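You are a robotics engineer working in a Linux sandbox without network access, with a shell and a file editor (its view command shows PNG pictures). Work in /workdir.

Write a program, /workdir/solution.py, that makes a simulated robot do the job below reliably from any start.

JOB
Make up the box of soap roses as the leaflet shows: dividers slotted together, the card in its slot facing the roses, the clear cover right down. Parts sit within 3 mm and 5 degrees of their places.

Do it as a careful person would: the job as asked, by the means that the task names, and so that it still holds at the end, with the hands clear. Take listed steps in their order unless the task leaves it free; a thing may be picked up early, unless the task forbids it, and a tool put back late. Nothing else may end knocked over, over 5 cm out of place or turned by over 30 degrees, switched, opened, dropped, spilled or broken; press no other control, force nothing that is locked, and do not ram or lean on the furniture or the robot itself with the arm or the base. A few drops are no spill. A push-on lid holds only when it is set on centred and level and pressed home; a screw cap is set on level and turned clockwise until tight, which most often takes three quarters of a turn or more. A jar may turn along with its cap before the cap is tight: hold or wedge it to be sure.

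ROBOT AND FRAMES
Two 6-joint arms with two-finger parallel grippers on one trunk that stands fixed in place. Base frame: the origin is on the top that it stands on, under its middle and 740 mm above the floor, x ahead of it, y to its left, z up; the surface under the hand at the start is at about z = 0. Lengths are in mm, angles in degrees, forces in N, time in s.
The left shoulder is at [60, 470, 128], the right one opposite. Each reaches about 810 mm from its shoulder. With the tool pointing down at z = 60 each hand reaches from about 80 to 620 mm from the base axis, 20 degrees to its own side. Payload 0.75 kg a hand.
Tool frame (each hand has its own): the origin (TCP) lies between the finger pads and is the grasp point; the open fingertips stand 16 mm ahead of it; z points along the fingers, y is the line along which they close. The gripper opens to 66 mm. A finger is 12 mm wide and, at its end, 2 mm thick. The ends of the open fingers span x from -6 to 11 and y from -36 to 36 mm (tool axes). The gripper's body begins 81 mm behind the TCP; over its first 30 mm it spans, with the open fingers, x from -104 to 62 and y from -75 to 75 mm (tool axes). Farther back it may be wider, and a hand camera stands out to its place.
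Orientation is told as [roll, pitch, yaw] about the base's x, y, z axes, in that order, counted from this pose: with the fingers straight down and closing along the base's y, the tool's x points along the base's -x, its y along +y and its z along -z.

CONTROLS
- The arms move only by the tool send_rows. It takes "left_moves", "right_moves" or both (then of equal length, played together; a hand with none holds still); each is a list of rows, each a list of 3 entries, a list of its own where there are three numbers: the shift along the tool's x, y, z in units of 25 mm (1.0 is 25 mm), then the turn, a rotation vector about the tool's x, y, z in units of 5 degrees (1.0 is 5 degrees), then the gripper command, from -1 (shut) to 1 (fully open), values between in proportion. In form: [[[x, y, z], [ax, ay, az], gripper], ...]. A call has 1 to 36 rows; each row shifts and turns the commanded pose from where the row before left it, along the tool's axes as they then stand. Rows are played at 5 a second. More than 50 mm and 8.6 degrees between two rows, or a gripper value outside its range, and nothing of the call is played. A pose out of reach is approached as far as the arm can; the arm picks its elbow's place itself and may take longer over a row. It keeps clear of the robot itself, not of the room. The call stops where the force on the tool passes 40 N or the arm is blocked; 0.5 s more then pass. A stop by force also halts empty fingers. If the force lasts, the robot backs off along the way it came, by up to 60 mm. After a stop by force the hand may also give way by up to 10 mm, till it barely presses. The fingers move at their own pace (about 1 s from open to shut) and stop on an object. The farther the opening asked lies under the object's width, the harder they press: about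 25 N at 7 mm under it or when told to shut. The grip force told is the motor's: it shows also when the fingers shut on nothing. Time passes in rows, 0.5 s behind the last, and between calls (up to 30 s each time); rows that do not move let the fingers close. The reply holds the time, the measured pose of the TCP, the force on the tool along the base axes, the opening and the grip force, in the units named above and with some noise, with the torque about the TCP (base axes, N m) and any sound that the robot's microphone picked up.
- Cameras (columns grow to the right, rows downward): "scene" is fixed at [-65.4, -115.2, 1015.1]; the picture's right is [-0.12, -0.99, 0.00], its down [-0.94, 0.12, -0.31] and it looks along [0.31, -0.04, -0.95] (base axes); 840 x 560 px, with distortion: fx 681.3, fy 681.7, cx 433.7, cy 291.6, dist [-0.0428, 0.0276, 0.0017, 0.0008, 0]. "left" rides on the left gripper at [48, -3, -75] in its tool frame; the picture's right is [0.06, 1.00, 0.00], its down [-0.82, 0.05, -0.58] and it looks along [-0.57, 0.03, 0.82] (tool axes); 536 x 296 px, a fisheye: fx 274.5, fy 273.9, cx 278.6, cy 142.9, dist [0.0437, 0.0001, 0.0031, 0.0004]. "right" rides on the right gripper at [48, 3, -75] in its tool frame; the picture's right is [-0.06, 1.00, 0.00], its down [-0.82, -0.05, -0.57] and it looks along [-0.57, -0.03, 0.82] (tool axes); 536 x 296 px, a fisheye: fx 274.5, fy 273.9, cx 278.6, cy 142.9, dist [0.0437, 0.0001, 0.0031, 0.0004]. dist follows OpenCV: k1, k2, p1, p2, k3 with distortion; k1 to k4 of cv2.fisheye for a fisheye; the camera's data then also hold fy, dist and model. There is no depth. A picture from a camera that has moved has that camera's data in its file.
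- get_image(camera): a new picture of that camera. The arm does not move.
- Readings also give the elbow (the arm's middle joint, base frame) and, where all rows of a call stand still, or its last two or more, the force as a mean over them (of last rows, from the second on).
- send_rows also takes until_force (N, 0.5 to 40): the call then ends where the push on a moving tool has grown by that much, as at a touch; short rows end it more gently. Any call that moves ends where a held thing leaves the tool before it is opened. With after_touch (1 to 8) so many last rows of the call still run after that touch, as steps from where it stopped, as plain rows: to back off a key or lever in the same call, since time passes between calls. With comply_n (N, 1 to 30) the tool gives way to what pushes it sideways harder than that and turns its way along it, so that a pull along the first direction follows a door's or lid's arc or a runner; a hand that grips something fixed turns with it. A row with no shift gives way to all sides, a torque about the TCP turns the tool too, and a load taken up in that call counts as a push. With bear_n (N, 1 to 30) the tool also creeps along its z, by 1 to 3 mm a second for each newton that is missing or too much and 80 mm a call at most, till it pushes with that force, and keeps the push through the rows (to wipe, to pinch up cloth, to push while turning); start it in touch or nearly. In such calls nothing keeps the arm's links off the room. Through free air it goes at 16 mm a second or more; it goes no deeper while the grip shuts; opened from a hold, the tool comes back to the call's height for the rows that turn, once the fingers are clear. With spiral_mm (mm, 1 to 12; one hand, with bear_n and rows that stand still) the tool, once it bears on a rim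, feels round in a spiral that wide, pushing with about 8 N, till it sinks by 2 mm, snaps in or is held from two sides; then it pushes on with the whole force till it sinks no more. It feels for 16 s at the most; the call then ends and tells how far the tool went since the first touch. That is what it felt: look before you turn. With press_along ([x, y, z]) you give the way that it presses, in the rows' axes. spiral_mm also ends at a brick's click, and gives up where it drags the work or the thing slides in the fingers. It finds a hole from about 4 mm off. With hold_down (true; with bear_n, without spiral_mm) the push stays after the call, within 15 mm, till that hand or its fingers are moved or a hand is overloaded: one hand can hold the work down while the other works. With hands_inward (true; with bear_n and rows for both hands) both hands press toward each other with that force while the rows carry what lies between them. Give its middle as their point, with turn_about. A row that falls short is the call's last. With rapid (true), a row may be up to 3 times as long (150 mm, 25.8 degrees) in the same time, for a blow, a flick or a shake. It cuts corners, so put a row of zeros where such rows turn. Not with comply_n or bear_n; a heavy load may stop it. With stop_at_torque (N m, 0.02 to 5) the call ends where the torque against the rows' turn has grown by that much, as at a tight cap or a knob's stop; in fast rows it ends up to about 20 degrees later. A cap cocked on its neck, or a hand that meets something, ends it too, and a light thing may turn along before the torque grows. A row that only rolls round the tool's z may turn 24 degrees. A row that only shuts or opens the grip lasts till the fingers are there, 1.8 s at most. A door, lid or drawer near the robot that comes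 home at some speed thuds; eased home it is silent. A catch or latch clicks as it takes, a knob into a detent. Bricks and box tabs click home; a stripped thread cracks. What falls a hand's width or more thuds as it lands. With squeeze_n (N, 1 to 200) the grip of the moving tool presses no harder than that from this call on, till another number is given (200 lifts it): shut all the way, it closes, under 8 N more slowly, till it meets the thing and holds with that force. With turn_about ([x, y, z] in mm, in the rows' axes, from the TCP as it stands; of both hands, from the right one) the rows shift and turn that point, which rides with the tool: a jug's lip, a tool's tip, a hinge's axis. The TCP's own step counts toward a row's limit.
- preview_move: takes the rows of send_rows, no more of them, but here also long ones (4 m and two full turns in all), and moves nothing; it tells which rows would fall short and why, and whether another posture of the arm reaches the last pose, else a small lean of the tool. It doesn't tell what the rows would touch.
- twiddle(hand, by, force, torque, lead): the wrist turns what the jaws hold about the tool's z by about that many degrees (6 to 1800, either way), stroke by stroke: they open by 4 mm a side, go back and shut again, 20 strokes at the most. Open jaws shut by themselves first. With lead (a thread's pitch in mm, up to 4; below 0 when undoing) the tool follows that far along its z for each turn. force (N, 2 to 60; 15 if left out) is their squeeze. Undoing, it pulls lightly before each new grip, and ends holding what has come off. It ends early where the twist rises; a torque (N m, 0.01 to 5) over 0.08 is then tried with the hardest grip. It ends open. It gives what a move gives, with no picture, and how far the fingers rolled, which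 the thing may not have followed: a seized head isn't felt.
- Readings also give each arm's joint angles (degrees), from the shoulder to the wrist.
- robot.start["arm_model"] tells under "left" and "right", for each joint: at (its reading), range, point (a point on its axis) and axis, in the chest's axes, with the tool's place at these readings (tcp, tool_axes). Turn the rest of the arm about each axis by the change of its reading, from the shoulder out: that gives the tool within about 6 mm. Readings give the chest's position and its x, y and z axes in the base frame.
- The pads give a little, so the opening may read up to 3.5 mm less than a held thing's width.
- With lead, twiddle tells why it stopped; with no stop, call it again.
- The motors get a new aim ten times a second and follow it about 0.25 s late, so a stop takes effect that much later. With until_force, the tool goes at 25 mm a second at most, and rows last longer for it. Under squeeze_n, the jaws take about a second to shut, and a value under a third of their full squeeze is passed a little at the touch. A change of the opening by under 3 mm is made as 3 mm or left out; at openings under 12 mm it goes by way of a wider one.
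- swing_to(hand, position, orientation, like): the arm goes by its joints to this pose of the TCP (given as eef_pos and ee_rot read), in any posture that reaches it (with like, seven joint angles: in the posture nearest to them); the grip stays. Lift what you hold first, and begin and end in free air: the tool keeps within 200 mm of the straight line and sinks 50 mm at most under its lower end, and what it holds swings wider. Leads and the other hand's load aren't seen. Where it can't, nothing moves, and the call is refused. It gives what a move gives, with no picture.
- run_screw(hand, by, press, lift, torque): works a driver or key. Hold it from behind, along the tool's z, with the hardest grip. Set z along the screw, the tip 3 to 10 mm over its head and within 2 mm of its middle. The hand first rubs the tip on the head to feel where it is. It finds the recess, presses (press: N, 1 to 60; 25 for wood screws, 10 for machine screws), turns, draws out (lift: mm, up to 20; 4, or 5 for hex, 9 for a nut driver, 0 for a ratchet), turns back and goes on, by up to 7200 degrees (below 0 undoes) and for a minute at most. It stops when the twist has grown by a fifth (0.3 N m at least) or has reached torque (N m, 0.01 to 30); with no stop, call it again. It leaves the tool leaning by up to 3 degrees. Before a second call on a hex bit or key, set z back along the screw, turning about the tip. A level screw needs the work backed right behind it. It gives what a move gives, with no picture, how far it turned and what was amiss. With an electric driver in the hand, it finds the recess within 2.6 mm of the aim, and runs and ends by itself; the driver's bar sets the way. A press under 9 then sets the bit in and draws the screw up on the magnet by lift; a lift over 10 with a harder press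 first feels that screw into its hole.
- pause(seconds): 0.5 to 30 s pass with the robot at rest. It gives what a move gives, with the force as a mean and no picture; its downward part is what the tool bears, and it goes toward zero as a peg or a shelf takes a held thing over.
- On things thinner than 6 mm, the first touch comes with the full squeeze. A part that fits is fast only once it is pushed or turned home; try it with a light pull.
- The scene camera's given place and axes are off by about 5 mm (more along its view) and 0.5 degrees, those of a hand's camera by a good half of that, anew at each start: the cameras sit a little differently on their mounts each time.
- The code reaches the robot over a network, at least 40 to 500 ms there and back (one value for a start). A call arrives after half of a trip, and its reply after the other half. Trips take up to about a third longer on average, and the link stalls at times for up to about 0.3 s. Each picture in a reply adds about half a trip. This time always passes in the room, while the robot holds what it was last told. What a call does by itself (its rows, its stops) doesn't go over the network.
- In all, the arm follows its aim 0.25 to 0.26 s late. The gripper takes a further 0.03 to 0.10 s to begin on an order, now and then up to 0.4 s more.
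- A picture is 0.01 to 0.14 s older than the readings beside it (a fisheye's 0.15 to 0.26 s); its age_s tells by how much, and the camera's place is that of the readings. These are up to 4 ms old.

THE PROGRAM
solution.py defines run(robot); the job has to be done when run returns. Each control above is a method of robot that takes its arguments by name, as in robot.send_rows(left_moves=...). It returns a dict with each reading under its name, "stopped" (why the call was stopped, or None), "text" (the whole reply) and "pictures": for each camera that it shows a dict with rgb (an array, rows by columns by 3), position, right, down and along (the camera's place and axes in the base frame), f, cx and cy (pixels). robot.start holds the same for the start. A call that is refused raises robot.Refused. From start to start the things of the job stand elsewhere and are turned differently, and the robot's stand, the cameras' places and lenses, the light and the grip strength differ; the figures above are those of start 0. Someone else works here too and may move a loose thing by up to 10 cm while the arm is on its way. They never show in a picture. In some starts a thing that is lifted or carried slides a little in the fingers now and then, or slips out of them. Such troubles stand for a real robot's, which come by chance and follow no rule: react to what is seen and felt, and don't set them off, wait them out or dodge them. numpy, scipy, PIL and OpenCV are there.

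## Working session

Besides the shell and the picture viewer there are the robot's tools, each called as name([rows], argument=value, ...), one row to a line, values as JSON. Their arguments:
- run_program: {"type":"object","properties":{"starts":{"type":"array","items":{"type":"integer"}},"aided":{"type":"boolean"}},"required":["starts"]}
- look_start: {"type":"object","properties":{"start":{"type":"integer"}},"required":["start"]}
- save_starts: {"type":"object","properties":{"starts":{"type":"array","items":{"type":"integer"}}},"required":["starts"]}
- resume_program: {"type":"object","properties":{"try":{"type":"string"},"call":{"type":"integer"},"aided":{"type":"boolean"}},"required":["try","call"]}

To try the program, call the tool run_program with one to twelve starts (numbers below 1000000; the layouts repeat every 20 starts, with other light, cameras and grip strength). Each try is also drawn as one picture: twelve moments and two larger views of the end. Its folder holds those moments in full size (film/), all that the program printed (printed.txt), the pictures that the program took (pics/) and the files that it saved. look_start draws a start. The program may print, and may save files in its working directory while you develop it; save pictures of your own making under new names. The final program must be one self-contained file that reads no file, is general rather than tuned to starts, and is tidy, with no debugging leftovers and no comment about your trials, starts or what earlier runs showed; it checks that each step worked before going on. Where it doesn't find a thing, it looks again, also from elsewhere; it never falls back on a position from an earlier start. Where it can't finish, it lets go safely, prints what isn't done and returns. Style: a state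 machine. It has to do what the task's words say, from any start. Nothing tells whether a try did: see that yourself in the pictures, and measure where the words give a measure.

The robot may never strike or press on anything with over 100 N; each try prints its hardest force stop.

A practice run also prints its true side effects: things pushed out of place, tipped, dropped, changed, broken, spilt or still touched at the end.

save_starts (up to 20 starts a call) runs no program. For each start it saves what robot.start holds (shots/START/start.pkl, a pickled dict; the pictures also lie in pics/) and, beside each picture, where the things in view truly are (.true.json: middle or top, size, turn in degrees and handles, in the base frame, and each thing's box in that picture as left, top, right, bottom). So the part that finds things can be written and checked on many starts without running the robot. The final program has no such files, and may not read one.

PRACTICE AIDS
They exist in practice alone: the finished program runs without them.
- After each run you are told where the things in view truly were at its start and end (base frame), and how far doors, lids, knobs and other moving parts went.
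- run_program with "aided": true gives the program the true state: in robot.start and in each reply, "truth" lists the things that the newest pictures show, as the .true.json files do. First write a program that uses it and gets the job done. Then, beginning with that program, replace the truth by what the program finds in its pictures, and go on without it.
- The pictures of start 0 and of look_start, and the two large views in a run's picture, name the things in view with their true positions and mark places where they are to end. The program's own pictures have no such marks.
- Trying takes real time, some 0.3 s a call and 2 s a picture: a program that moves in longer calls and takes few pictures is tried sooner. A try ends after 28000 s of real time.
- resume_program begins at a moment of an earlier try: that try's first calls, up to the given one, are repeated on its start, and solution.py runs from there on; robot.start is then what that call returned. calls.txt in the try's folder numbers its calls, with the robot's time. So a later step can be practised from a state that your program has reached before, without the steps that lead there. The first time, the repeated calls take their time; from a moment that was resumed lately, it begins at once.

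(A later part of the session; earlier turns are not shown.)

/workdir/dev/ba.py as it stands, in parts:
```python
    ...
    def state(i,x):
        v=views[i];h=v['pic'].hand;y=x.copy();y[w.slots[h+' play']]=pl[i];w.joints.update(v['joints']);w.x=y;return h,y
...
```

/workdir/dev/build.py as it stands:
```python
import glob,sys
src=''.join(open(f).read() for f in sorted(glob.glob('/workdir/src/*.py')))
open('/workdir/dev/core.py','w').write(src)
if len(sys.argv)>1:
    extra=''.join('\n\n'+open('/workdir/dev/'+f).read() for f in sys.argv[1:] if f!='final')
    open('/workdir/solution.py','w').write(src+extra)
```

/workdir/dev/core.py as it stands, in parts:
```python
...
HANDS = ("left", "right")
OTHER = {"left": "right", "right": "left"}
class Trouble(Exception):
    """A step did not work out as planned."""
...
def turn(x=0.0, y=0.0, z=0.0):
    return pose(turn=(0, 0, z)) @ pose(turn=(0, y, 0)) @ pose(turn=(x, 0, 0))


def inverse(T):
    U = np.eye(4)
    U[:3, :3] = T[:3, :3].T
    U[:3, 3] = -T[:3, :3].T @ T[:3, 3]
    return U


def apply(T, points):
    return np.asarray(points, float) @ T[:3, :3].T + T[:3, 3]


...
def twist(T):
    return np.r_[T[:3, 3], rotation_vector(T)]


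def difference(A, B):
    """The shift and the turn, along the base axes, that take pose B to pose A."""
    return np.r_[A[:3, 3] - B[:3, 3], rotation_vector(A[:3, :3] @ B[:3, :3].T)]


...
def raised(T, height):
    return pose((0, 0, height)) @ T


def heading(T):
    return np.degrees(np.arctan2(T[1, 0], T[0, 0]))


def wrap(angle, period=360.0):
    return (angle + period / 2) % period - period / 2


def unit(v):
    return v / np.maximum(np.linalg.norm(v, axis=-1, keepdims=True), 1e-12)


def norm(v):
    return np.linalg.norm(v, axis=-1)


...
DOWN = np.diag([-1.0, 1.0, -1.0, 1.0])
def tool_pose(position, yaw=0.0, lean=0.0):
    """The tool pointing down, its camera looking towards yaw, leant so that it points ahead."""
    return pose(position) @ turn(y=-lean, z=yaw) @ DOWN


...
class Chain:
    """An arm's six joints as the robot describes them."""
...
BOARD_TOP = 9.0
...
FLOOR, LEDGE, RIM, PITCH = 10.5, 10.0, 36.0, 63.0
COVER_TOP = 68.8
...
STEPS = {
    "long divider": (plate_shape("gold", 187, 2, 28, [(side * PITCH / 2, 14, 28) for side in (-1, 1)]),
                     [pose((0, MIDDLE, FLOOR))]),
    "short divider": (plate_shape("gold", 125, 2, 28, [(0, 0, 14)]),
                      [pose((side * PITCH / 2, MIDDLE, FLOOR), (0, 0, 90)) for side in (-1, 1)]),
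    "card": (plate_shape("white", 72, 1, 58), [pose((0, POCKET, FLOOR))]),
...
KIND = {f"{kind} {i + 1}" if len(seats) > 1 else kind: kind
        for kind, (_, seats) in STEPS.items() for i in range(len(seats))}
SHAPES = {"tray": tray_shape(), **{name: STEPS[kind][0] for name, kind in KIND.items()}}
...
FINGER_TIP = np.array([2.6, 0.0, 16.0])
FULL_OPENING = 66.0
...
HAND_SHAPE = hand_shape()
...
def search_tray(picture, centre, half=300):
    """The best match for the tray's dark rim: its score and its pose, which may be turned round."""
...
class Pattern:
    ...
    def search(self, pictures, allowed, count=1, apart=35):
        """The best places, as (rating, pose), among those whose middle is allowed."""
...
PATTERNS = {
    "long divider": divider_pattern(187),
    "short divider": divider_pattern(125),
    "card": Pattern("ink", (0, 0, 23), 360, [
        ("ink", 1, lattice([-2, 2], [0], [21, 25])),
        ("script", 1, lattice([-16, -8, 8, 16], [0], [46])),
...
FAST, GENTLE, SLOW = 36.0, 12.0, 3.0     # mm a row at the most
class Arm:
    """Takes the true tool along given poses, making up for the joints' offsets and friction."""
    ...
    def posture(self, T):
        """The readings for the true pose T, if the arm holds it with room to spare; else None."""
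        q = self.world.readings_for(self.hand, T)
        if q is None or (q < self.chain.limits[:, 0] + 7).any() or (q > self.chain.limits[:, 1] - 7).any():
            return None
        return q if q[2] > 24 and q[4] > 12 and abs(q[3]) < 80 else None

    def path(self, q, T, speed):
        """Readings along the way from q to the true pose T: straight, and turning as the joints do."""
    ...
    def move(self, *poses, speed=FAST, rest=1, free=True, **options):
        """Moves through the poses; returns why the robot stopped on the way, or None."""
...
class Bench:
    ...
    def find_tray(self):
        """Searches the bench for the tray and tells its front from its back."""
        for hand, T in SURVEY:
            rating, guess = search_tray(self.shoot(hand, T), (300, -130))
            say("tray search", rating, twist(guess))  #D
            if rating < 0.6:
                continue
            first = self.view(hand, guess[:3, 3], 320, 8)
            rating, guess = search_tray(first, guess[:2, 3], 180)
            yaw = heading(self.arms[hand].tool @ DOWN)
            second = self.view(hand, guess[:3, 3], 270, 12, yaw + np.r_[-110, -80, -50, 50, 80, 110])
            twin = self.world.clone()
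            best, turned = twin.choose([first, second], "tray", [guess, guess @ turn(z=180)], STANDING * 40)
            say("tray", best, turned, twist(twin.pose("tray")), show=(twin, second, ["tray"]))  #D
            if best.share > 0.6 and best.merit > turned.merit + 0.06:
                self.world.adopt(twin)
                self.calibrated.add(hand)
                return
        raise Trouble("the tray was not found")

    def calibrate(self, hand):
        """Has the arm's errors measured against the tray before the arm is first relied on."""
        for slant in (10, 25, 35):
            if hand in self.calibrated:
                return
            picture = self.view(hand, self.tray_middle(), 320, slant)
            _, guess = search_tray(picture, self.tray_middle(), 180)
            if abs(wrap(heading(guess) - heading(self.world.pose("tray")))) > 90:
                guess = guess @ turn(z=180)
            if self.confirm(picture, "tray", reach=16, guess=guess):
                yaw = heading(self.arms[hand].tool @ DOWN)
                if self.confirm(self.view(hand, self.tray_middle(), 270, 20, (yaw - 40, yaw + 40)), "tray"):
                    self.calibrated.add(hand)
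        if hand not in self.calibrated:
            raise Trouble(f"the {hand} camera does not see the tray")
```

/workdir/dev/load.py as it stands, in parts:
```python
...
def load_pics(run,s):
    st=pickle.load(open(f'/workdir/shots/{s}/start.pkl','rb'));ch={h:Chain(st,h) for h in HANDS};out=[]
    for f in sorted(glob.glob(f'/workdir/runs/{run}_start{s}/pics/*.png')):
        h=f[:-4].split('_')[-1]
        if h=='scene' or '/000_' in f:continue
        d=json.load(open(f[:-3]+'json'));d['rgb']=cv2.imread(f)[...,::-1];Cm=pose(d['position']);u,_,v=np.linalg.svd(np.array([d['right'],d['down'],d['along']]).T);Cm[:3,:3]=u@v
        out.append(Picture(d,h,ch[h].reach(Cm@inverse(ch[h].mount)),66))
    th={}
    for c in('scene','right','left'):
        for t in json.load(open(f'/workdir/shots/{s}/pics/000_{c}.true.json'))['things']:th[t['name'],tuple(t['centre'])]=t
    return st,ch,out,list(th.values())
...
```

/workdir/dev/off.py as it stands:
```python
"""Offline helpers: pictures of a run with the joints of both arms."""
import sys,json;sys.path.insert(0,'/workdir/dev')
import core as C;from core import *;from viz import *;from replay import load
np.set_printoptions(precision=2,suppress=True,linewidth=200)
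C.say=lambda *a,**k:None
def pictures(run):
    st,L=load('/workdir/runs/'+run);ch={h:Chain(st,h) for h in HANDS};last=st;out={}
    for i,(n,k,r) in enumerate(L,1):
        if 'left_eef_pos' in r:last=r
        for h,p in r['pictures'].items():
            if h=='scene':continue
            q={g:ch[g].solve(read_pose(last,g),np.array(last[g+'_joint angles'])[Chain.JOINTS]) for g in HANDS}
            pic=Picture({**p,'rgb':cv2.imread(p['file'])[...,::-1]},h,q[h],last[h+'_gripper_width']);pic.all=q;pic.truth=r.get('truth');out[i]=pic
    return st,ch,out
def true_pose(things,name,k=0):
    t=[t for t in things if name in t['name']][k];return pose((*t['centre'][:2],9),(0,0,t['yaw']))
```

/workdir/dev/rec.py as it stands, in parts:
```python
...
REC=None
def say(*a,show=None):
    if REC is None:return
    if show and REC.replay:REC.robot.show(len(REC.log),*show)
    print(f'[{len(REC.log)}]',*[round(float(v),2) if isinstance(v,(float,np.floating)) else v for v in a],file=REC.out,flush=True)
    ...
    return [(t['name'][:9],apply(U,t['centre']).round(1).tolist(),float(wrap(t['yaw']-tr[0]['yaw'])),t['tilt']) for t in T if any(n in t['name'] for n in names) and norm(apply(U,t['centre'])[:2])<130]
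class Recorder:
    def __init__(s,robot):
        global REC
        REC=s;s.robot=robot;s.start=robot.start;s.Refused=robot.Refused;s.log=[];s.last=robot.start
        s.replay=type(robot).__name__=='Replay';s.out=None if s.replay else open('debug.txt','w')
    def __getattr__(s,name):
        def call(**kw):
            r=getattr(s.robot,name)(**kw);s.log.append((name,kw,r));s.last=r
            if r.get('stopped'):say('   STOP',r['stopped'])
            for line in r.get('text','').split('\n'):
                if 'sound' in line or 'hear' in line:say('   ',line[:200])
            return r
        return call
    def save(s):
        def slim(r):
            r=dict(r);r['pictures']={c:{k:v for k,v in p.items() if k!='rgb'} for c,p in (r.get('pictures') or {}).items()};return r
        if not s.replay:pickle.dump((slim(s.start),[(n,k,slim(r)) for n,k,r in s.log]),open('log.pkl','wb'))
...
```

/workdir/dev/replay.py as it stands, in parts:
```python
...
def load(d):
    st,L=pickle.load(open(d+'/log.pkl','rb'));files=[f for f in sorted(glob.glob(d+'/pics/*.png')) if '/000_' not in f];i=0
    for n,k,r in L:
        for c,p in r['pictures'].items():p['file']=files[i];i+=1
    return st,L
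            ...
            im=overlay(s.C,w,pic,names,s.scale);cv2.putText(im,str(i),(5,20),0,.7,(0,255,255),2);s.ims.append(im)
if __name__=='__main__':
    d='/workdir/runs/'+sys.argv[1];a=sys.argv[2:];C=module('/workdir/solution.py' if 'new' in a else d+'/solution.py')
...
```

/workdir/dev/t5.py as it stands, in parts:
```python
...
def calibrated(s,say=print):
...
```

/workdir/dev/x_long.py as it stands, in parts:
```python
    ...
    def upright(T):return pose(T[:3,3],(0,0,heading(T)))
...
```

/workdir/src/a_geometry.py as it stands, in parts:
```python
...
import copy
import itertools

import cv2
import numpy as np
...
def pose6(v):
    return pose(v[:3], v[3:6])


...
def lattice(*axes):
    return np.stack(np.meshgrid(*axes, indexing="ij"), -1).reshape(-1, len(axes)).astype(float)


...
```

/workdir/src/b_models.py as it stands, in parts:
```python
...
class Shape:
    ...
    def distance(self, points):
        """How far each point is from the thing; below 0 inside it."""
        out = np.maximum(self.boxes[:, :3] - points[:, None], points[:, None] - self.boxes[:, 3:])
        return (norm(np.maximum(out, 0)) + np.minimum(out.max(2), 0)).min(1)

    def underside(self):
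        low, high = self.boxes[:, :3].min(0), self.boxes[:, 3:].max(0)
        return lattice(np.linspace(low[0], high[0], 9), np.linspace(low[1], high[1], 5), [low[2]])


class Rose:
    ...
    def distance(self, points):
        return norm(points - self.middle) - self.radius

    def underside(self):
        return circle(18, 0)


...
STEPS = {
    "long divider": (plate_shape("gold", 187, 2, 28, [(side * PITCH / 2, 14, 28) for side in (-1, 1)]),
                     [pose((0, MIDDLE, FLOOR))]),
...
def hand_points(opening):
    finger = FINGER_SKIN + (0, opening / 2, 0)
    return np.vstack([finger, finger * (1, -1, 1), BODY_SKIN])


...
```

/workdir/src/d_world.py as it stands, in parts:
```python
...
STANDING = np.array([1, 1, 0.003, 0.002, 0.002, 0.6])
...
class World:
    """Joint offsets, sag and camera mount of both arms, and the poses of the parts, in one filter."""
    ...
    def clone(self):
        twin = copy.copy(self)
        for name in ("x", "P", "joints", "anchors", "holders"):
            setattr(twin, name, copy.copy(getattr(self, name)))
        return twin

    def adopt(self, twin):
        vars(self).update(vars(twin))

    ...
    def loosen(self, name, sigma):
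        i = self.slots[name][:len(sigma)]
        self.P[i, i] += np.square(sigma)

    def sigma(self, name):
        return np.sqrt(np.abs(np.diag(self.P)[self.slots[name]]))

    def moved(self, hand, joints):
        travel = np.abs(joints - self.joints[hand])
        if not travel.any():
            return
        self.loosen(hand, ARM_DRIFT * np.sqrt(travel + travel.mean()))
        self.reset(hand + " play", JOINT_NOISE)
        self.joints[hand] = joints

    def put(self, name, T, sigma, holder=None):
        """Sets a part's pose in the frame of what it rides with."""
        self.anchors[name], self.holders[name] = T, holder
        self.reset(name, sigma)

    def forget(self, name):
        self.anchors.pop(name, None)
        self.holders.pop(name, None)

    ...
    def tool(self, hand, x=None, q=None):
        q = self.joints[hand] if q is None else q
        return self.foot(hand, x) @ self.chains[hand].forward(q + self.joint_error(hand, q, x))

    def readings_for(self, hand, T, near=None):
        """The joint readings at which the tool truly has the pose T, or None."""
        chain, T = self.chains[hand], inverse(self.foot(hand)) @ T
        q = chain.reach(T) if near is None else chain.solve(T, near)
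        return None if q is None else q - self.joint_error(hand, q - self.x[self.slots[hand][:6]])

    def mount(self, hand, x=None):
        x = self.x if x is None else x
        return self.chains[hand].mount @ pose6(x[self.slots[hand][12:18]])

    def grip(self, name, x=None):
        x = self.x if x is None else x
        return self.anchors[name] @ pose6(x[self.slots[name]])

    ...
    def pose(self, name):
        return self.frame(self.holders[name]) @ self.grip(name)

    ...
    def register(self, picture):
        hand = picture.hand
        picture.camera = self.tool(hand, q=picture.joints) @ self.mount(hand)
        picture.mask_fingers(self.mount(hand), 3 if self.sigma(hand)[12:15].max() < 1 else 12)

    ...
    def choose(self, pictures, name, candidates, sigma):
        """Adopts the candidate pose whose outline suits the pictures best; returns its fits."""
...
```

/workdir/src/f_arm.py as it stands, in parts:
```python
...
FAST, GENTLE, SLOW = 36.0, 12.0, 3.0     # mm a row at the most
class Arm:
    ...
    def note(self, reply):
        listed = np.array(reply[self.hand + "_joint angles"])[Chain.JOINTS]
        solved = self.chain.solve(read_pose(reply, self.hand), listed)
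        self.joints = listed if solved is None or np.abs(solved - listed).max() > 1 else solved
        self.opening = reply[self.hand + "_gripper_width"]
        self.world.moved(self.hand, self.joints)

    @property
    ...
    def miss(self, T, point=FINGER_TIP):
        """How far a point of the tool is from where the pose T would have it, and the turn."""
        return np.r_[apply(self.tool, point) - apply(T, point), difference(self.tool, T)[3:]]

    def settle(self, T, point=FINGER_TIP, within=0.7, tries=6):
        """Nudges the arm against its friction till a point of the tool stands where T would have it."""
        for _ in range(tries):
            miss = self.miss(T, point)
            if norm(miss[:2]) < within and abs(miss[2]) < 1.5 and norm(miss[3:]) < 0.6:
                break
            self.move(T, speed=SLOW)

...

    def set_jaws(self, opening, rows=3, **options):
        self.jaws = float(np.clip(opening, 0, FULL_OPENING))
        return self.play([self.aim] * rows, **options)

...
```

```bash
cd /workdir && export OMP_NUM_THREADS=1 OPENBLAS_NUM_THREADS=1 && cat > src/g_bench.py <<'E'


# ---------------------------------------------------------------- moving about the bench

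PARKED = {"left": tool_pose((210, 340, 250), -20), "right": tool_pose((240, -430, 260), 20)}
SIGHT = 28.0        # the angle from the tool's axis at which the camera sees most between the fingers
ALL_ROUND = np.arange(0, 360, 30)


class Bench:
    """Moves one arm at a time, clear of all that is known to stand on the bench."""

    def __init__(self, robot):
        self.world = World({hand: Chain(robot.start, hand) for hand in HANDS})
        self.arms = {hand: Arm(robot, self.world, hand) for hand in HANDS}
        self.parked = set()
        self.unknown = 105.0    # below this height there may be things that the filter does not hold
        self.leaflet = 470.0    # the leaflet leans back from beyond this x

    def held(self, hand):
        return next((name for name, holder in self.world.holders.items() if holder == hand), None)

    def gauge(self, arm, skip=(), load=True):
        """A function that gives the least gap round the hand for a pose of the tool and an opening."""
        world, held = self.world, self.held(arm.hand)
        solids = [(inverse(world.pose(name)), SHAPES[name]) for name in world.anchors
                  if name not in skip and name != held]
        solids.append((inverse(world.tool(OTHER[arm.hand])), HAND_SHAPE))
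        carried = apply(world.grip(held), SHAPES[held].underside()) if held and load else np.empty((0, 3))

        def gap(T, opening):
            points = apply(T, np.r_[hand_points(opening), carried])
            x, y, z = points.T
            gaps = [z - self.unknown, self.leaflet + 0.33 * z - x, np.hypot(x, y) - 55]
            gaps += [shape.distance(apply(U, points)) for U, shape in solids if norm(apply(U, T[:3, 3])) < 380]
            return min(g.min() for g in gaps)
        return gap

    @staticmethod
    def strain(arm, T):
        """How awkward a pose is for the arm; infinite if it cannot hold it."""
        q = arm.posture(T)
        if q is None:
            return np.inf
        return (np.maximum(0, [(55 - q[2]) / 14, (35 - q[4]) / 12, (abs(q[5]) - 145) / 12]) ** 2).sum()

    def take_turn(self, hand):
        """Parks the other arm, and gives the arm that is to move."""
        self.park(OTHER[hand])
        return self.arms[hand]

    def park(self, hand):
        if hand not in self.parked:
            self.travel(self.arms[hand], PARKED[hand])
            self.parked.add(hand)

    @staticmethod
    def above(arm, T, height, limit):
        """T brought up to the height and back to the limit in x, and in towards the shoulder if need be."""
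        U = pose((min(0, limit - T[0, 3]), 0, max(0, height - T[2, 3]))) @ T
        inward = unit(arm.chain.shoulder[:2] - U[:2, 3])
        poses = (pose((*inward * back, 0)) @ U for back in range(0, 81, 10))
        return next((V for V in poses if arm.posture(V) is not None), None)

    def route(self, arm, T, margin):
        """The lowest way up, across and down that leaves the margin all round."""
        here, gap, opening = arm.tool, self.gauge(arm), max(arm.opening, arm.jaws)
        if norm(T[:2, 3] - here[:2, 3]) < 12 and norm(difference(T, here)[3:]) < 6:
            return [T]
        routes = []
        for height, limit in itertools.product(range(90, 271, 30), (500, 370)):
            way = [self.above(arm, U, height, x) for U, x in ((here, 500), (here, limit), (T, limit), (T, 500))]
            if any(U is None for U in way):
                continue
            steps = [arm.posture(way[0])]
            for U in way[1:]:
                steps += arm.path(steps[-1], U, FAST)
            least = min(gap(self.world.tool(arm.hand, q=q), opening) for q in steps)
            if least > margin:
                return way + [T]
            routes.append((least, way + [T]))
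        least, way = max(routes, key=lambda route: route[0], default=(0, None))
        if least < 5:
            raise Trouble(f"the {arm.hand} hand has no free way to {np.rint(T[:3, 3])}")
        return way

    def travel(self, arm, T, margin=22, speed=FAST):
        self.parked.discard(arm.hand)
        way = self.route(arm, T, margin)
        way = [U for U, V in zip(way, way[1:]) if norm(difference(U, V)) > 1] + [T]
        stopped = arm.move(*way, speed=speed)
        if stopped:
            raise Trouble(f"the {arm.hand} arm stopped on its way: {stopped}")

    def view_pose(self, arm, point, distance, slant, yaws=ALL_ROUND, margin=24):
        """The handiest pose from which the camera sees the point at about that slant from the vertical."""
        gap, options = self.gauge(arm), []
        for farther in (0, 50, 110):
            sight = arm.chain.mount[:3, 3] + (distance + farther) * apply(turn(y=-SIGHT), (0, 0, 1))
            for yaw, extra in itertools.product(yaws, (-12, 0, 12, 24) if slant > 30 else (0, 12, 24)):
                T = tool_pose(point, yaw, slant + extra - SIGHT) @ pose(-sight)
                swing = abs(wrap(heading(T) - heading(arm.tool)))
                options.append((self.strain(arm, T) + abs(extra) / 8 + farther / 25 + swing / 120, T))
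            options.sort(key=lambda option: option[0])
            while options and options[0][0] < (np.inf if farther > 100 else 2 + farther / 25):
                _, T = options.pop(0)
                if gap(T, FULL_OPENING) > margin:
                    return T
        raise Trouble(f"the {arm.hand} camera cannot get a view of {np.rint(point)}")
E
cat > src/h_lookout.py <<'E'


# ---------------------------------------------------------------- finding and measuring the things

SURVEY = [("right", tool_pose((230, -160, 240), 0, -15)), ("right", tool_pose((230, -380, 240), 0, -15)),
          ("right", tool_pose((300, -130, 230), 70)), ("left", tool_pose((230, 150, 240), 0, -15)),
          ("left", tool_pose((300, 230, 230), -70)), ("right", tool_pose((300, -330, 240), 110, -15)),
          ("left", tool_pose((240, 20, 230), -20, -5)), ("right", tool_pose((330, -330, 240), -70, -15))]
LEAST_RATING = {"cover": 0.45, "card": 0.5}


def doubt(name):
    """How far a part may be from where a search puts it: plates lean, the cover may tilt."""
    shape = SHAPES[name]
    if isinstance(shape, Rose):
        return np.r_[5, 5, 0.3, 0, 0, 0]
    return np.r_[5, 5, 3, 2.5, 2.5, 3] if name == "cover" else np.r_[5, 5, 0.2, 2.5, 0.1, 3]


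def middle(name):
    return np.array([0, 0, {"tray": FLOOR, "cover": 55, "card": 30}.get(name, 20)])


class Lookout(Bench):
    """Searches for things with the hand cameras and keeps their poses up to date."""

    def __init__(self, robot):
        super().__init__(robot)
        self.calibrated = set()

    def spot(self, name):
        return apply(self.world.pose(name), middle(name))

    def shoot(self, arm, T):
        if not self.held(arm.hand):
            arm.jaws = FULL_OPENING
        self.travel(arm, T)
        picture = arm.picture()
        if self.world.sigma(arm.hand)[12:15].max() > 0.08 and arm.opening > FULL_OPENING - 2:
            self.world.fit(picture, [None], 20)
        return picture

    def view(self, hand, point, distance, slant, yaws=ALL_ROUND):
        arm = self.take_turn(hand)
        return self.shoot(arm, self.view_pose(arm, point, distance, slant, yaws))

    def confirm(self, picture, name, reach=12, guess=None):
        """Fits a thing to a picture: True if it is there, False if it is not, None if too little shows."""
        twin = self.world.clone()
        fit = twin.fit(picture, [name], reach, guess)[name]
        there = None if fit.expected < 20 else fit.share > 0.55 and fit.matched >= 14
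        if there:
            self.world.adopt(twin)
        self.world.register(picture)
        say("confirm", name, there, fit, show=(twin, picture, [name]))  #D
        return there

    def tray_in(self, picture, near, half):
        self.world.register(picture)
        rating, guess = search_tray(picture, near, half)
        say("tray search", rating, twist(guess))  #D
        return guess if rating > 0.6 else None

    def find_tray(self, hands=HANDS):
        """Searches the bench for the tray and tells its front from its back."""
        for hand, T in SURVEY:
            guess = self.tray_in(self.shoot(self.take_turn(hand), T), (300, -130), 300) if hand in hands else None
            if guess is None:
                continue
            first = self.view(hand, guess[:3, 3], 320, 8)
            guess = self.tray_in(first, guess[:2, 3], 180)
            if guess is None:
                continue
            yaw = heading(self.arms[hand].tool @ DOWN)
            second = self.view(hand, guess[:3, 3], 270, 12, yaw + np.r_[-110, -80, -50, 50, 80, 110])
            twin = self.world.clone()
            best, turned = twin.choose([first, second], "tray", [guess, guess @ turn(z=180)], STANDING * 40)
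            say("tray", best, turned, twist(twin.pose("tray")), show=(twin, second, ["tray"]))  #D
            if best.share > 0.6 and best.merit > turned.merit + 0.06:
                self.world.adopt(twin)
                self.calibrated.add(hand)
                return
        raise Trouble("the tray was not found")

    def calibrate(self, hand):
        """Has the arm's errors measured against the tray before the arm is first relied on."""
        for slant in (10, 25, 35):
            if hand in self.calibrated:
                return
            picture = self.view(hand, self.spot("tray"), 320, slant)
            guess = self.tray_in(picture, self.spot("tray"), 180)
            if guess is None:
                continue
            if abs(wrap(heading(guess) - heading(self.world.pose("tray")))) > 90:
                guess = guess @ turn(z=180)
            if self.confirm(picture, "tray", 16, guess):
                yaw = heading(self.arms[hand].tool @ DOWN)
                if self.confirm(self.view(hand, self.spot("tray"), 270, 20, (yaw - 40, yaw + 40)), "tray"):
                    self.calibrated.add(hand)
        if hand not in self.calibrated:
            raise Trouble(f"the {hand} camera does not see the tray")

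    def missing(self):
        return [name for name in KIND if name not in self.world.anchors]

    def recognise(self, pictures):
        """Puts the missing parts where these pictures show such parts."""
        world = self.world
        for picture in pictures:
            world.register(picture)

        def vacant(places):
            points = np.c_[places, np.full(len(places), BOARD_TOP + 20)]
            free = (places[:, 0] > 90) & (places[:, 0] < self.leaflet + 20) & (np.abs(places[:, 1]) < 650)
            for other in world.anchors:
                if SHAPES[other].colour == STEPS[kind][0].colour:
                    free &= SHAPES[other].distance(apply(inverse(world.pose(other)), points)) > 15
            return free

        for kind in STEPS:
            names = [name for name in self.missing() if KIND[name] == kind]
            for name, (rating, T) in zip(names, PATTERNS[kind].search(pictures, vacant, len(names)) if names else []):
                say("search", name, rating, twist(T)[[0, 1, 5]])  #D
                if rating > LEAST_RATING.get(kind, 0.7):
                    world.put(name, T, doubt(name))

    def survey(self):
        """Looks over the bench till all parts are found."""
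        pictures = []
        for count, (hand, T) in enumerate(SURVEY, 1):
            self.calibrate(hand)
            pictures.append(self.shoot(self.take_turn(hand), T))
            self.confirm(pictures[-1], "tray")
            if count >= 5:
                self.recognise(pictures)
                if not self.missing():
                    break
        self.unknown = BOARD_TOP + 10
        self.leaflet = max([self.spot(name)[0] + 45 for name in self.world.anchors if name == "long divider"],
                           default=self.leaflet)
E
cat > src/i_plan.py <<'E'


# ---------------------------------------------------------------- choosing hands and grips

def pinch(along, height, lean=0, facing=0):
    """The tool's pose on a part, with the fingertips at that place."""
    return tool_pose((along, 0, height), facing, lean) @ pose(-FINGER_TIP)


class Handling:
    """How a kind of part is held: the grips with their costs, the turns that leave it alike, the openings."""

    def __init__(self, grips, spins, width, approach, release, squeeze=200):
        self.grips, self.spins, self.width = grips, spins, width
        self.approach, self.release, self.squeeze = approach, release, squeeze


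def plate_grips(height, offsets, facings=(0,)):
    return [(abs(along) / 35 + (along > 0) * 0.5 + (lean / 25) ** 2, pinch(0, height, lean, facing) @ pose())
            if False else
            (abs(along) / 35 + (along > 0) * 0.5 + (lean / 25) ** 2, turn(z=facing) @ pinch(along, height, lean))
            for along, lean, facing in itertools.product(offsets, (0, 10, 20, 30), facings)]


ROSE_HANDLING = Handling([((lean / 18) ** 2, pinch(0, 22, lean)) for lean in (0, 12, 24)],
                         range(0, 360, 15), 46, 64, 52, 5)
HANDLING = {
    "long divider": Handling(plate_grips(15.5, (0, -15, -46)), (0, 180), 2, 22, 12),
    "short divider": Handling(plate_grips(15.5, (-17, -28, -40, 17)), (0, 180), 2, 22, 12),
    "card": Handling(plate_grips(43, (0,), (0, 180)), (0,), 1, 22, 10),
    "pink rose": ROSE_HANDLING,
    "purple rose": ROSE_HANDLING,
    "cover": Handling([((lean / 20) ** 2, pinch(0, COVER_TOP + 3, lean)) for lean in (0, 12, 24)], (0, 180), 14, 34, 30),
}
HOVER = 40.0


class Planner(Lookout):
    def stance(self, arm, gap, T, kind, grip, opening):
        """The handiest way to hold a part that stands at T: its cost, and T turned to suit."""
        options = []
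        for spin in HANDLING[kind].spins if norm((T[:3, 3] - arm.chain.shoulder)[:2]) < 760 else ():
            P = T @ turn(z=spin)
            cost = self.strain(arm, raised(P @ grip, HOVER))
            if cost < np.inf:
                room = gap(P @ grip, opening)
                options.append((cost + max(0, 6 - room) ** 2 / 9 if room > 0.5 else np.inf, P))
        return min(options, key=lambda option: option[0], default=(np.inf, None))

    def costs(self, hand, T, kind, opening, skip):
        arm = self.arms[hand]
        gap = self.gauge(arm, skip, load=False)
        return np.array([self.stance(arm, gap, T, kind, grip, opening)[0] for _, grip in HANDLING[kind].grips])
E
python - <<'E'
s=open('src/i_plan.py').read()
s=s.replace("""    return [(abs(along) / 35 + (along > 0) * 0.5 + (lean / 25) ** 2, pinch(0, height, lean, facing) @ pose())
            if False else
            (abs(along)""","""    return [(abs(along)""").replace("def pinch(along, height, lean=0, facing=0):","def pinch(along, height, lean):").replace("tool_pose((along, 0, height), facing, lean)","tool_pose((along, 0, height), 0, lean)")
open('src/i_plan.py','w').write(s)
E
python dev/build.py; cat > dev/t9.py <<'E'
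from off import *;import pickle,time
class R:pass
def layout(s):
    r=R();r.start=pickle.load(open(f'/workdir/shots/{s}/start.pkl','rb'));b=Planner(r);w=b.world;th={}
    for c in('scene','right','left'):
        for t in json.load(open(f'/workdir/shots/{s}/pics/000_{c}.true.json'))['things']:th[t['name'],tuple(t['centre'])]=t
    th=list(th.values());B=true_pose(th,'board')@turn(z=90);w.put('tray',true_pose(th,'tray'),np.zeros(6));w.put('cover',true_pose(th,'cover'),np.zeros(6))
    for n,p,y in(('long divider',(105,0),90),('short divider 1',(60,150),0),('short divider 2',(60,200),0),('card',(104,-215),-90),('pink rose 1',(-95,150),0),('pink rose 2',(-95,290),0),('pink rose 3',(110,290),0),('purple rose 1',(-95,220),0),('purple rose 2',(-25,290),0),('purple rose 3',(43,290),0)):w.put(n,B@pose((*p,0),(0,0,y)),np.zeros(6))
    b.unknown=19;b.leaflet=w.pose('long divider')[0,3]+45
    for h in HANDS:w.joints[h]=w.readings_for(h,PARKED[h])
    return b
if __name__=='__main__':
  for s in range(20):
    b=layout(s);w=b.world;out=[];t0=time.time()
    for kind,(sh,seats) in STEPS.items():
        H=HANDLING[kind];names=[n for n in KIND if KIND[n]==kind];g=np.array([c for c,_ in H.grips])
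        M=np.array([[[pk+pl+g for pl in PL] for pk in PK] for h in HANDS for PK,PL in[([b.costs(h,w.pose(n),kind,H.approach,[n]) for n in names],[b.costs(h,w.pose('tray')@S,kind,H.release,names) for S in seats])]])
        m=M.min((0,3));p=min(itertools.permutations(range(len(names))),key=lambda p:sum(min(m[i,j],20) for i,j in enumerate(p)))
        out.append(kind[:4]+' '+' '.join(f"{m[i,j]:.1f}{'LR'[M[:,i,j].min(1).argmin()] if m[i,j]<99 else ''}" for i,j in enumerate(p)))
        for n,S in zip(names,seats):w.put(n,S,np.zeros(6),'tray')
    print(s,' | '.join(out),round(time.time()-t0),flush=True)
E
cd dev && python t9.py
```

```text
0 long 2.8R | shor 0.8R 2.2R | card 0.0R | pink 0.7R 3.1R 4.7L | purp 0.7R 4.9R 3.1L | cove 0.0R 7
1 long 2.9R | shor 2.2L 1.7L | card 0.0R | pink 1.7R 0.8L 4.6L | purp 3.3R inf 5.2L | cove 0.0R 7
2 long 2.8R | shor 1.4R 2.5L | card 0.0R | pink 0.3R 2.1L 4.5L | purp 0.8R 0.7L 5.9L | cove 0.0R 7
3 long 1.4R | shor 0.5L 1.0L | card 0.0R | pink 0.3L 0.7L inf | purp 3.6L 0.5L 1.8L | cove 0.0R 6
4 long 3.1R | shor 1.4R 3.7R | card 1.0R | pink 0.7R 3.3R 4.5L | purp 0.7R 7.8R 1.5L | cove 0.0R 7
5 long 1.7R | shor 0.9R 2.2R | card 0.0R | pink 0.7R 3.1R 4.9L | purp 0.7R 4.9R 3.1L | cove 0.0R 7
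6 long 2.8R | shor 0.9R 2.4R | card 0.0R | pink 0.7R 4.1R 4.7L | purp 0.7R 5.1R 3.1L | cove 0.0R 7
7 long 2.8R | shor 0.9R 2.7R | card 0.4R | pink 0.7R 3.1R 4.7L | purp 0.7R 5.5R 3.0L | cove 0.0R 7
8 long 2.8R | shor 0.5L 0.5L | card 0.0R | pink 1.0R 1.2L 2.7L | purp 3.6L 0.3L 0.7L | cove 0.0R 6
9 long 3.1R | shor 1.1R 3.3R | card 1.0R | pink 0.7R 3.1R 4.6L | purp 0.7R 6.4R 2.5L | cove 0.0R 7
10 long 1.8R | shor 1.7L 3.5L | card 0.0R | pink 1.7R 0.7L 5.4L | purp 3.4R inf 4.5L | cove 0.0R 7
11 long 1.7R | shor 1.4R 3.9R | card 0.0R | pink 0.3R 3.4R inf | purp 0.7R 7.3R inf | cove 0.0R 5
12 long 2.8R | shor 1.4R 1.9L | card 0.0R | pink 0.7R 0.8L 6.2L | purp 0.7R 4.7L inf | cove 0.0R 7
13 long 3.1R | shor 0.9R 2.7R | card 1.0R | pink 0.7R 3.1R 6.3L | purp 0.7R 5.4R 3.4L | cove 0.0R 7
14 long 2.8R | shor 0.9R 2.3R | card 0.0R | pink 0.3R 3.1R inf | purp 0.6R 3.6R inf | cove 0.0R 7
15 long 2.8R | shor 1.4L 1.7L | card 0.0R | pink 0.5R 2.1L 5.0L | purp 3.8R 0.8L 4.5L | cove 0.0R 7
16 long 2.8R | shor 1.0L 0.9L | card 0.0R | pink 0.4R 2.4L 1.1L | purp 4.5L 1.7L 0.5L | cove 0.0R 6
17 long 2.8R | shor 0.9R 2.6R | card 0.0R | pink 0.3R 3.1R inf | purp 0.7R 5.3R 7.1L | cove 0.0R 6
18 long 1.7R | shor 1.7R 4.6R | card 0.0R | pink 0.7R 4.6R 5.7L | purp 0.8R 3.1L inf | cove 0.0R 6
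19 long 1.7R | shor 1.0R 3.3R | card 0.0R | pink 0.7R 3.2R 4.5L | purp 0.7R 6.7R 1.2L | cove 0.0R 7
```

```bash
cd /workdir && export OMP_NUM_THREADS=1 OPENBLAS_NUM_THREADS=1 && sed -i 's/self.leaflet + 0.33 \* z/self.leaflet + 0.36 * z/' src/g_bench.py && sed -i 's/self.spot(name)\[0\] + 45/self.spot(name)[0] + 47/' src/h_lookout.py && cat > src/i_plan.py <<'E'


# ---------------------------------------------------------------- choosing hands and grips

def pinch(along, height, lean):
    """The tool's pose on a part, with the fingertips at that place."""
    return tool_pose((along, 0, height), 0, lean) @ pose(-FINGER_TIP)


def plate_grips(height, offsets, facings=(0,)):
    return [(abs(along) / 35 + (along > 0) * 0.5 + (lean / 25) ** 2, turn(z=facing) @ pinch(along, height, lean))
            for along, lean, facing in itertools.product(offsets, (0, 10, 20, 30), facings)]


def middle_grips(height):
    return [((lean / 16) ** 2, pinch(0, height, lean)) for lean in (0, 12, 24)]


@dataclass
class Handling:
    grips: list         # (cost, the tool's pose on the part)
    spins: tuple        # the turns that leave the part looking the same
    width: float        # between the pads
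    approach: float     # the opening before it is gripped
    release: float      # the opening that lets it go
    entry: float        # how high above its seat it first meets the box
    squeeze: float = 200


ROSE = Handling(middle_grips(22), tuple(range(0, 360, 15)), 46, 64, 52, 28, 5)
HANDLING = {
    "long divider": Handling(plate_grips(15.5, (0, -15, -46)), (0, 180), 2, 22, 12, 25.5),
    "short divider": Handling(plate_grips(15.5, (-17, -28, -40, 17)), (0, 180), 2, 22, 12, 28),
    "card": Handling(plate_grips(43, (0,), (0, 180)), (0,), 1, 22, 10, 25.5),
    "pink rose": ROSE,
    "purple rose": ROSE,
    "cover": Handling(middle_grips(COVER_TOP + 3), (0, 180), 14, 40, 30, 26),
}
HOVER = 40.0
DETOUR = 3.5    # the cost of passing a part from one hand to the other


@dataclass
class Task:
    name: str
    seat: np.ndarray
    hand: str
    grip: np.ndarray
    direct: bool


class Planner(Lookout):
    """Works out which hand takes which part to which seat, and with what grip."""

    def stance(self, arm, gap, T, handling, grip, opening):
        """The handiest way to hold a part that stands at T: its cost, and the spin that it takes."""
        options = []
        for spin in handling.spins if norm((T[:3, 3] - arm.chain.shoulder)[:2]) < 760 else ():
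            tool = T @ turn(z=spin) @ grip
            cost = self.strain(arm, raised(tool, HOVER))
            if cost < np.inf and (room := gap(tool, opening)) > 0.5:
                options.append((cost + max(0, 6 - room) ** 2 / 9, turn(z=spin)))
        return min(options, key=lambda option: option[0], default=(np.inf, None))

    def costs(self, hand, T, handling, opening, skip):
        arm = self.arms[hand]
        gap = self.gauge(arm, skip, load=False)
        return np.array([self.stance(arm, gap, T, handling, grip, opening)[0] for _, grip in handling.grips])

    def standing(self, name):
        """A part's pose as it is to be gripped: a plate that leans in its clips counts as upright."""
        T = self.world.pose(name)
        if name == "cover":
            return T
        return pose(apply(T, (0, 0, 4)) - (0, 0, 4), (0, 0, heading(T)))

    def plan(self, names, seats):
        """The first task of the best pairing of like parts with seats."""
        handling, tray = HANDLING[KIND[names[0]]], self.world.pose("tray")
        own = np.array([cost for cost, _ in handling.grips])
        picks = {(hand, name): own + self.costs(hand, self.standing(name), handling, handling.approach, [name])
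                 for hand in HANDS for name in names}
        places = {(hand, i): self.costs(hand, tray @ seat, handling, handling.release, names)
                  for hand in HANDS for i, seat in enumerate(seats)}

        def best(name, i):
            options = []
            for hand, direct in itertools.product(HANDS, (True, False)):
                rest = places[hand, i] if direct else (own + places[OTHER[hand], i]).min() + DETOUR
                total = picks[hand, name] + rest
                if direct or handling is ROSE:
                    options.append((total.min(), Task(name, seats[i], hand, handling.grips[total.argmin()][1], direct)))
            return min(options, key=lambda option: option[0])

        pairings = ([best(name, i) for i, name in enumerate(order)] for order in itertools.permutations(names))
        pairing = min(pairings, key=lambda tasks: sum(min(cost, 30) for cost, _ in tasks))
        cost, task = min(pairing, key=lambda option: option[0])
        say("plan", cost, task.name, task.seat[:2, 3], task.hand, twist(task.grip @ pose(FINGER_TIP) @ DOWN), task.direct)  #D
        if cost == np.inf:
            raise Trouble(f"no hand can bring the {task.name} to its seat")
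        return task

    def relay_place(self, task, corners, clips):
        """A free place on the board, within the corners, at which both hands can hold a rose."""
        world, arm = self.world, self.arms[task.hand]
        hull = cv2.convexHull(np.float32(corners))
        grid = lattice(np.arange(150, 450, 10), np.arange(-150, 150, 10), [BOARD_TOP + 8])
        grid = grid[[cv2.pointPolygonTest(hull, tuple(point[:2]), True) > -15 for point in grid]]
        solids = [(world.pose(name), SHAPES[name]) for name in world.anchors if name != task.name] + clips
        room = np.min([shape.distance(apply(inverse(T), grid)) for T, shape in solids], 0)
        reach = np.max([norm((grid - self.arms[hand].chain.shoulder)[:, :2]) for hand in HANDS], 0)
        penalty = np.maximum(0, reach - 530) + 3 * np.maximum(0, 50 - room) + 1e3 * (room < 33)
        gap = self.gauge(arm, load=False)
        for point in grid[np.argsort(penalty)[:min(12, (penalty < 1e3).sum())]]:
            T = pose((*point[:2], BOARD_TOP))
            cost, spin = self.stance(arm, gap, T, ROSE, task.grip, ROSE.approach)
            if cost + self.costs(OTHER[task.hand], T, ROSE, ROSE.approach, [task.name]).min() < 6:
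                return T @ spin
        raise Trouble("there is no free place to pass a rose on")
E
cat > src/j_job.py <<'E'


# ---------------------------------------------------------------- the job

class Job(Planner):
    """The state machine: each state is a method that returns the next state."""

    def __init__(self, robot):
        super().__init__(robot)
        self.seats = {}     # the parts that are in, with their seats
        self.task = None
        self.corners, self.clips = [], []

    @property
    def handling(self):
        return HANDLING[KIND[self.task.name]]

    def start(self):
        self.find_tray()
        self.survey()
        found = [name for name in self.world.anchors if name != "cover"]
        self.corners = [self.spot(name)[:2] for name in found]
        self.clips = [(self.world.pose(name), SHAPES[name]) for name in found if "divider" in name]
        return self.choose

    def choose(self):
        waiting = [name for name in KIND if name not in self.seats]
        if not waiting:
            return self.finish
        kind = KIND[waiting[0]]
        names = [name for name in waiting if KIND[name] == kind]
        if set(names) & set(self.missing()):
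            raise Trouble(f"a {kind} was not found")
        seats = [seat for seat in STEPS[kind][1] if not any(seat is taken for taken in self.seats.values())]
        self.task = self.plan(names, seats)
        return self.pick

    def inspect(self, hand, name):
        if isinstance(SHAPES[name], Rose):
            picture = self.view(hand, self.spot(name), 190, 10)
        else:
            sideways = heading(self.world.pose(name)) + np.r_[45:136:22.5, 225:316:22.5]
            picture = self.view(hand, self.spot(name), 320 if name == "cover" else 230, 35, sideways)
        self.confirm(picture, "tray")
        if not self.confirm(picture, name, 16):
            raise Trouble(f"the {name} is not where it was")

    def pick(self):
        world, task, handling, name = self.world, self.task, self.handling, self.task.name
        arm = self.take_turn(task.hand)
        self.inspect(task.hand, name)
        gap = self.gauge(arm, [name])
        _, spin = self.stance(arm, gap, self.standing(name), handling, task.grip, handling.approach)
        if spin is None:
            raise Trouble(f"the {name} cannot be gripped")

        def target(height):
            return raised(self.standing(name) @ spin @ task.grip, height)

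        arm.jaws = handling.approach
        self.travel(arm, target(HOVER))
        if self.confirm(arm.picture(), name) is False:
            raise Trouble(f"the {name} is not where it was")
        report("before grip", world, name)  #D
        arm.move(target(20), speed=GENTLE)
        arm.settle(target(20), within=1.0)
        for height in (9, 0):
            arm.move(target(height), speed=SLOW)
        arm.settle(target(0), within=1.5, tries=2)
        say("at grip", arm.miss(target(0)))  #D
        arm.set_jaws(0, squeeze_n=handling.squeeze)
        say("shut", arm.opening, arm.force, arm.miss(target(0)))  #D
        off = twist(task.grip @ inverse(arm.tool) @ self.standing(name) @ spin)
        held = pose6(off * (1, 0, 1, 0, 1, 0))
        world.put(name, inverse(task.grip) @ held, self.slack(name) * 0.4, task.hand)
        if arm.move(raised(arm.tool, 25), speed=SLOW, free=False):
            raise Trouble(f"the {name} did not come up")
        self.confirm(arm.picture(), name)
        report("lifted", world, name)  #D
        return self.place if task.direct else self.relay

    @staticmethod
    def slack(name):
        """How a part may shift and turn in the fingers."""
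        if isinstance(SHAPES[name], Rose):
            return np.r_[2, 0.8, 1.2, 0, 0, 0]
        return np.r_[2, 1, 2, 3, 4, 4] if name == "cover" else np.r_[2, 0.5, 2, 1.5, 3, 0.6]

    def relay(self):
        world, task = self.world, self.task
        arm = self.arms[task.hand]
        T = self.relay_place(task, self.corners, self.clips)
        say("relay at", T[:3, 3])  #D
        down = T @ inverse(world.grip(task.name))
        self.travel(arm, raised(down, 25))
        for height in (8, -1):
            arm.move(raised(down, height), speed=SLOW, free=height > 0)
        self.let_go(arm, ROSE.approach)
        world.put(task.name, T, doubt(task.name))
        return self.choose

    def let_go(self, arm, opening):
        arm.set_jaws(opening)
        name = self.held(arm.hand)
        T = self.world.pose(name)
        self.world.forget(name)
        arm.move(raised(arm.tool, 12), speed=SLOW, free=False)
        arm.move(raised(arm.tool, 35), speed=GENTLE)
        return T

    def watch(self, arm, name, seat):
        """Brings the other hand's camera to where it sees the part go in."""
        watcher, T = self.arms[OTHER[arm.hand]], self.world.pose("tray") @ seat
        point = apply(T, middle(name) + (0, 0, 15))
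        way = point - watcher.chain.shoulder
        yaws = np.degrees(np.arctan2(way[1], way[0])) + np.arange(-60, 61, 15)
        yaws = yaws[np.abs(wrap(yaws - heading(T), 180)) > 30]
        self.shoot(watcher, self.view_pose(watcher, point, 330 if name == "cover" else 270, 50, yaws))
        return watcher

    def sight(self, arms, name):
        """Measures the tray and a part afresh with the cameras of these arms."""
        pictures = [arm.picture() for arm in arms]
        if not any([self.confirm(picture, "tray") for picture in pictures]):
            raise Trouble("the tray is not where it was")
        if not any([self.confirm(picture, name, 16) for picture in reversed(pictures)]):
            raise Trouble(f"the {name} is not where it should be")
        report("sight", self.world, name)  #D

    def place(self):
        world, task, handling, name = self.world, self.task, self.handling, self.task.name
        arm = self.arms[task.hand]
        gap = self.gauge(arm, load=False)
        _, spin = self.stance(arm, gap, world.pose("tray") @ task.seat, handling, task.grip, handling.release)
        if spin is None:
            raise Trouble(f"the {name} cannot be brought to its seat")
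        seat = task.seat @ spin

        def target(height):
            return world.pose("tray") @ raised(seat, height) @ inverse(world.grip(name))

        self.travel(arm, target(80 if name == "cover" else handling.entry + 22))
        arms = [arm] if handling is ROSE else [arm, self.watch(arm, name, seat)]
        world.loosen(name, self.slack(name))
        self.sight(arms, name)
        foot = world.grip(name)[:3, 3]
        arm.move(target(handling.entry + 9), speed=GENTLE)
        arm.settle(target(handling.entry + 9), foot, 1.0)
        if handling is not ROSE:
            self.sight(arms, name)
        arm.move(target(handling.entry + 3), speed=SLOW)
        arm.settle(target(handling.entry + 3), foot)
        for height in np.linspace(handling.entry - 2, -1, 6):
            arm.move(target(height), speed=SLOW, free=handling is ROSE and height > 0)
            say("down", height, arm.miss(target(height), foot), arm.force)  #D
            if handling is not ROSE:
                world.loosen("tray", STANDING * 1.0)
                world.loosen(name, self.slack(name) * 0.3)
                self.sight(arms[1:], name)
        self.let_go(arm, handling.release)
        world.put(name, seat, self.slack(name) if handling is not ROSE else doubt(name), "tray")
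        world.loosen("tray", STANDING * 1.0)
        arm.set_jaws(FULL_OPENING)
        self.sight(arms, name)
        self.seats[name] = task.seat
        return self.choose

    def finish(self):
        for hand in HANDS:
            self.park(hand)
E
python - <<'E'
s=open('src/a_geometry.py').read()
s=s.replace("import itertools\n","import itertools\nfrom dataclasses import dataclass\n");open('src/a_geometry.py','w').write(s)
s=open('src/f_arm.py').read()
s=s.replace('''        self.world.moved(self.hand, self.joints)
''','''        self.force = np.array(reply[self.hand + "_force"])
        self.world.moved(self.hand, self.joints)
''').replace("def set_jaws(self, opening, rows=3, **options):","def set_jaws(self, opening, rows=2, **options):");open('src/f_arm.py','w').write(s)
s=open('dev/rec.py').read()
s=s.replace("class Recorder:",'''def report(label,w,name):
    if REC is None:return
    U=inverse(w.pose('tray'))@w.pose(name);c=apply(U,(0,0,{'cover':43.5,'card':29}.get(name,14 if 'div' in name else 20.5)));key=KIND[name].split()[0]
    T=REC.last.get('truth') or [];tr=[t for t in T if t['name']=='gift tray']
    if tr:REC.tray=tr[0]
    out=''
    if getattr(REC,'tray',None):
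        V=inverse(pose((*REC.tray['centre'][:2],9),(0,0,REC.tray['yaw'])));C=[t for t in T if key in t['name']]
        if C:t=min(C,key=lambda t:norm(apply(V,t['centre'])-c));out=f"true {apply(V,t['centre']).round(1)} {wrap(t['yaw']-REC.tray['yaw'],180):.0f} t{t['tilt']}"
    say(label,name,c.round(1),f'{wrap(heading(U),180):.1f} r{np.degrees(U[2,1]):.1f} p{-np.degrees(U[2,0]):.1f}',out,'tray',twist(w.pose('tray'))[[0,1,5]].round(1))
class Recorder:''')
open('dev/rec.py','w').write(s)
E
cat > dev/x_job.py <<'E'
def main(robot):
    job=Job(robot);state=job.start
    while state:
        say('==',state.__name__);state=state()
E
python dev/build.py rec.py x_job.py
```

```text
(no output)
```

run_program(starts=[0], aided=true)

```text
start 0: the program ran to its end; ended at 115 s after 49 calls; force stops 0; side effects: sp long is still touched; picture: runs/012_start0/film.png
truly, at the start (base frame, mm): gift tray middle [296.0, -169.0, 27.0], turned -91.0 degrees; long divider middle [443.0, -170.0, 23.0], turned -91.0 degrees; short divider middle [400.0, -20.0, 23.0], turned -1.0 degrees; short divider middle [401.0, 30.0, 23.0], turned -1.0 degrees; pink soap rose middle [245.0, -18.0, 30.0], turned -91.0 degrees; purple soap rose middle [246.0, 52.0, 29.0], turned -41.0 degrees; pink soap rose middle [247.0, 122.0, 30.0], turned 9.0 degrees; purple soap rose middle [317.0, 121.0, 29.0], turned 59.0 degrees; pink soap rose middle [452.0, 119.0, 30.0], turned 109.0 degrees; purple soap rose middle [385.0, 120.0, 29.0], turned 159.0 degrees; message card middle [440.0, -385.0, 38.0], turned -91.0 degrees; clear cover middle [304.0, -504.0, 52.0], turned -13.0 degrees; soap rose board middle [338.0, -169.0, 9.0], turned -91.0 degrees; soap rose leaflet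 middle [598.0, -96.0, 133.0], turned -91.0 degrees; kraft stock box middle [688.0, 204.0, 23.0], turned -88.0 degrees
truly, at the end (base frame, mm): gift tray middle [296.0, -169.0, 27.0], turned -91.0 degrees; long divider middle [294.0, -172.0, 79.0], turned 89.0 degrees; short divider middle [400.0, -20.0, 23.0], turned -1.0 degrees; short divider middle [401.0, 30.0, 23.0], turned -1.0 degrees; pink soap rose middle [245.0, -18.0, 30.0], turned -91.0 degrees; purple soap rose middle [246.0, 52.0, 29.0], turned -41.0 degrees; pink soap rose middle [247.0, 122.0, 30.0], turned 9.0 degrees; purple soap rose middle [317.0, 121.0, 29.0], turned 59.0 degrees; pink soap rose middle [452.0, 119.0, 30.0], turned 109.0 degrees; purple soap rose middle [385.0, 120.0, 29.0], turned 159.0 degrees; message card middle [439.0, -385.0, 38.0], turned -91.0 degrees; clear cover middle [304.0, -504.0, 52.0], turned -13.0 degrees; soap rose board middle [338.0, -169.0, 9.0], turned -91.0 degrees; soap rose leaflet middle [598.0, -96.0, 133.0], turned -91.0 degrees
                     ~~~~~~~~~~~~~~^^^^^^^^^^^^^^^^^^^^^^^^^^^^^^^^^^^^^^^^^^^^^^^^^^^^^^^^^^^
  File "solution.py", line 1082, in view_pose
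    raise Trouble(f"the {arm.hand} camera cannot get a view of {np.rint(point)}")
<run_path>.Trouble: the left camera cannot get a view of [ 290. -166.   54.]
```

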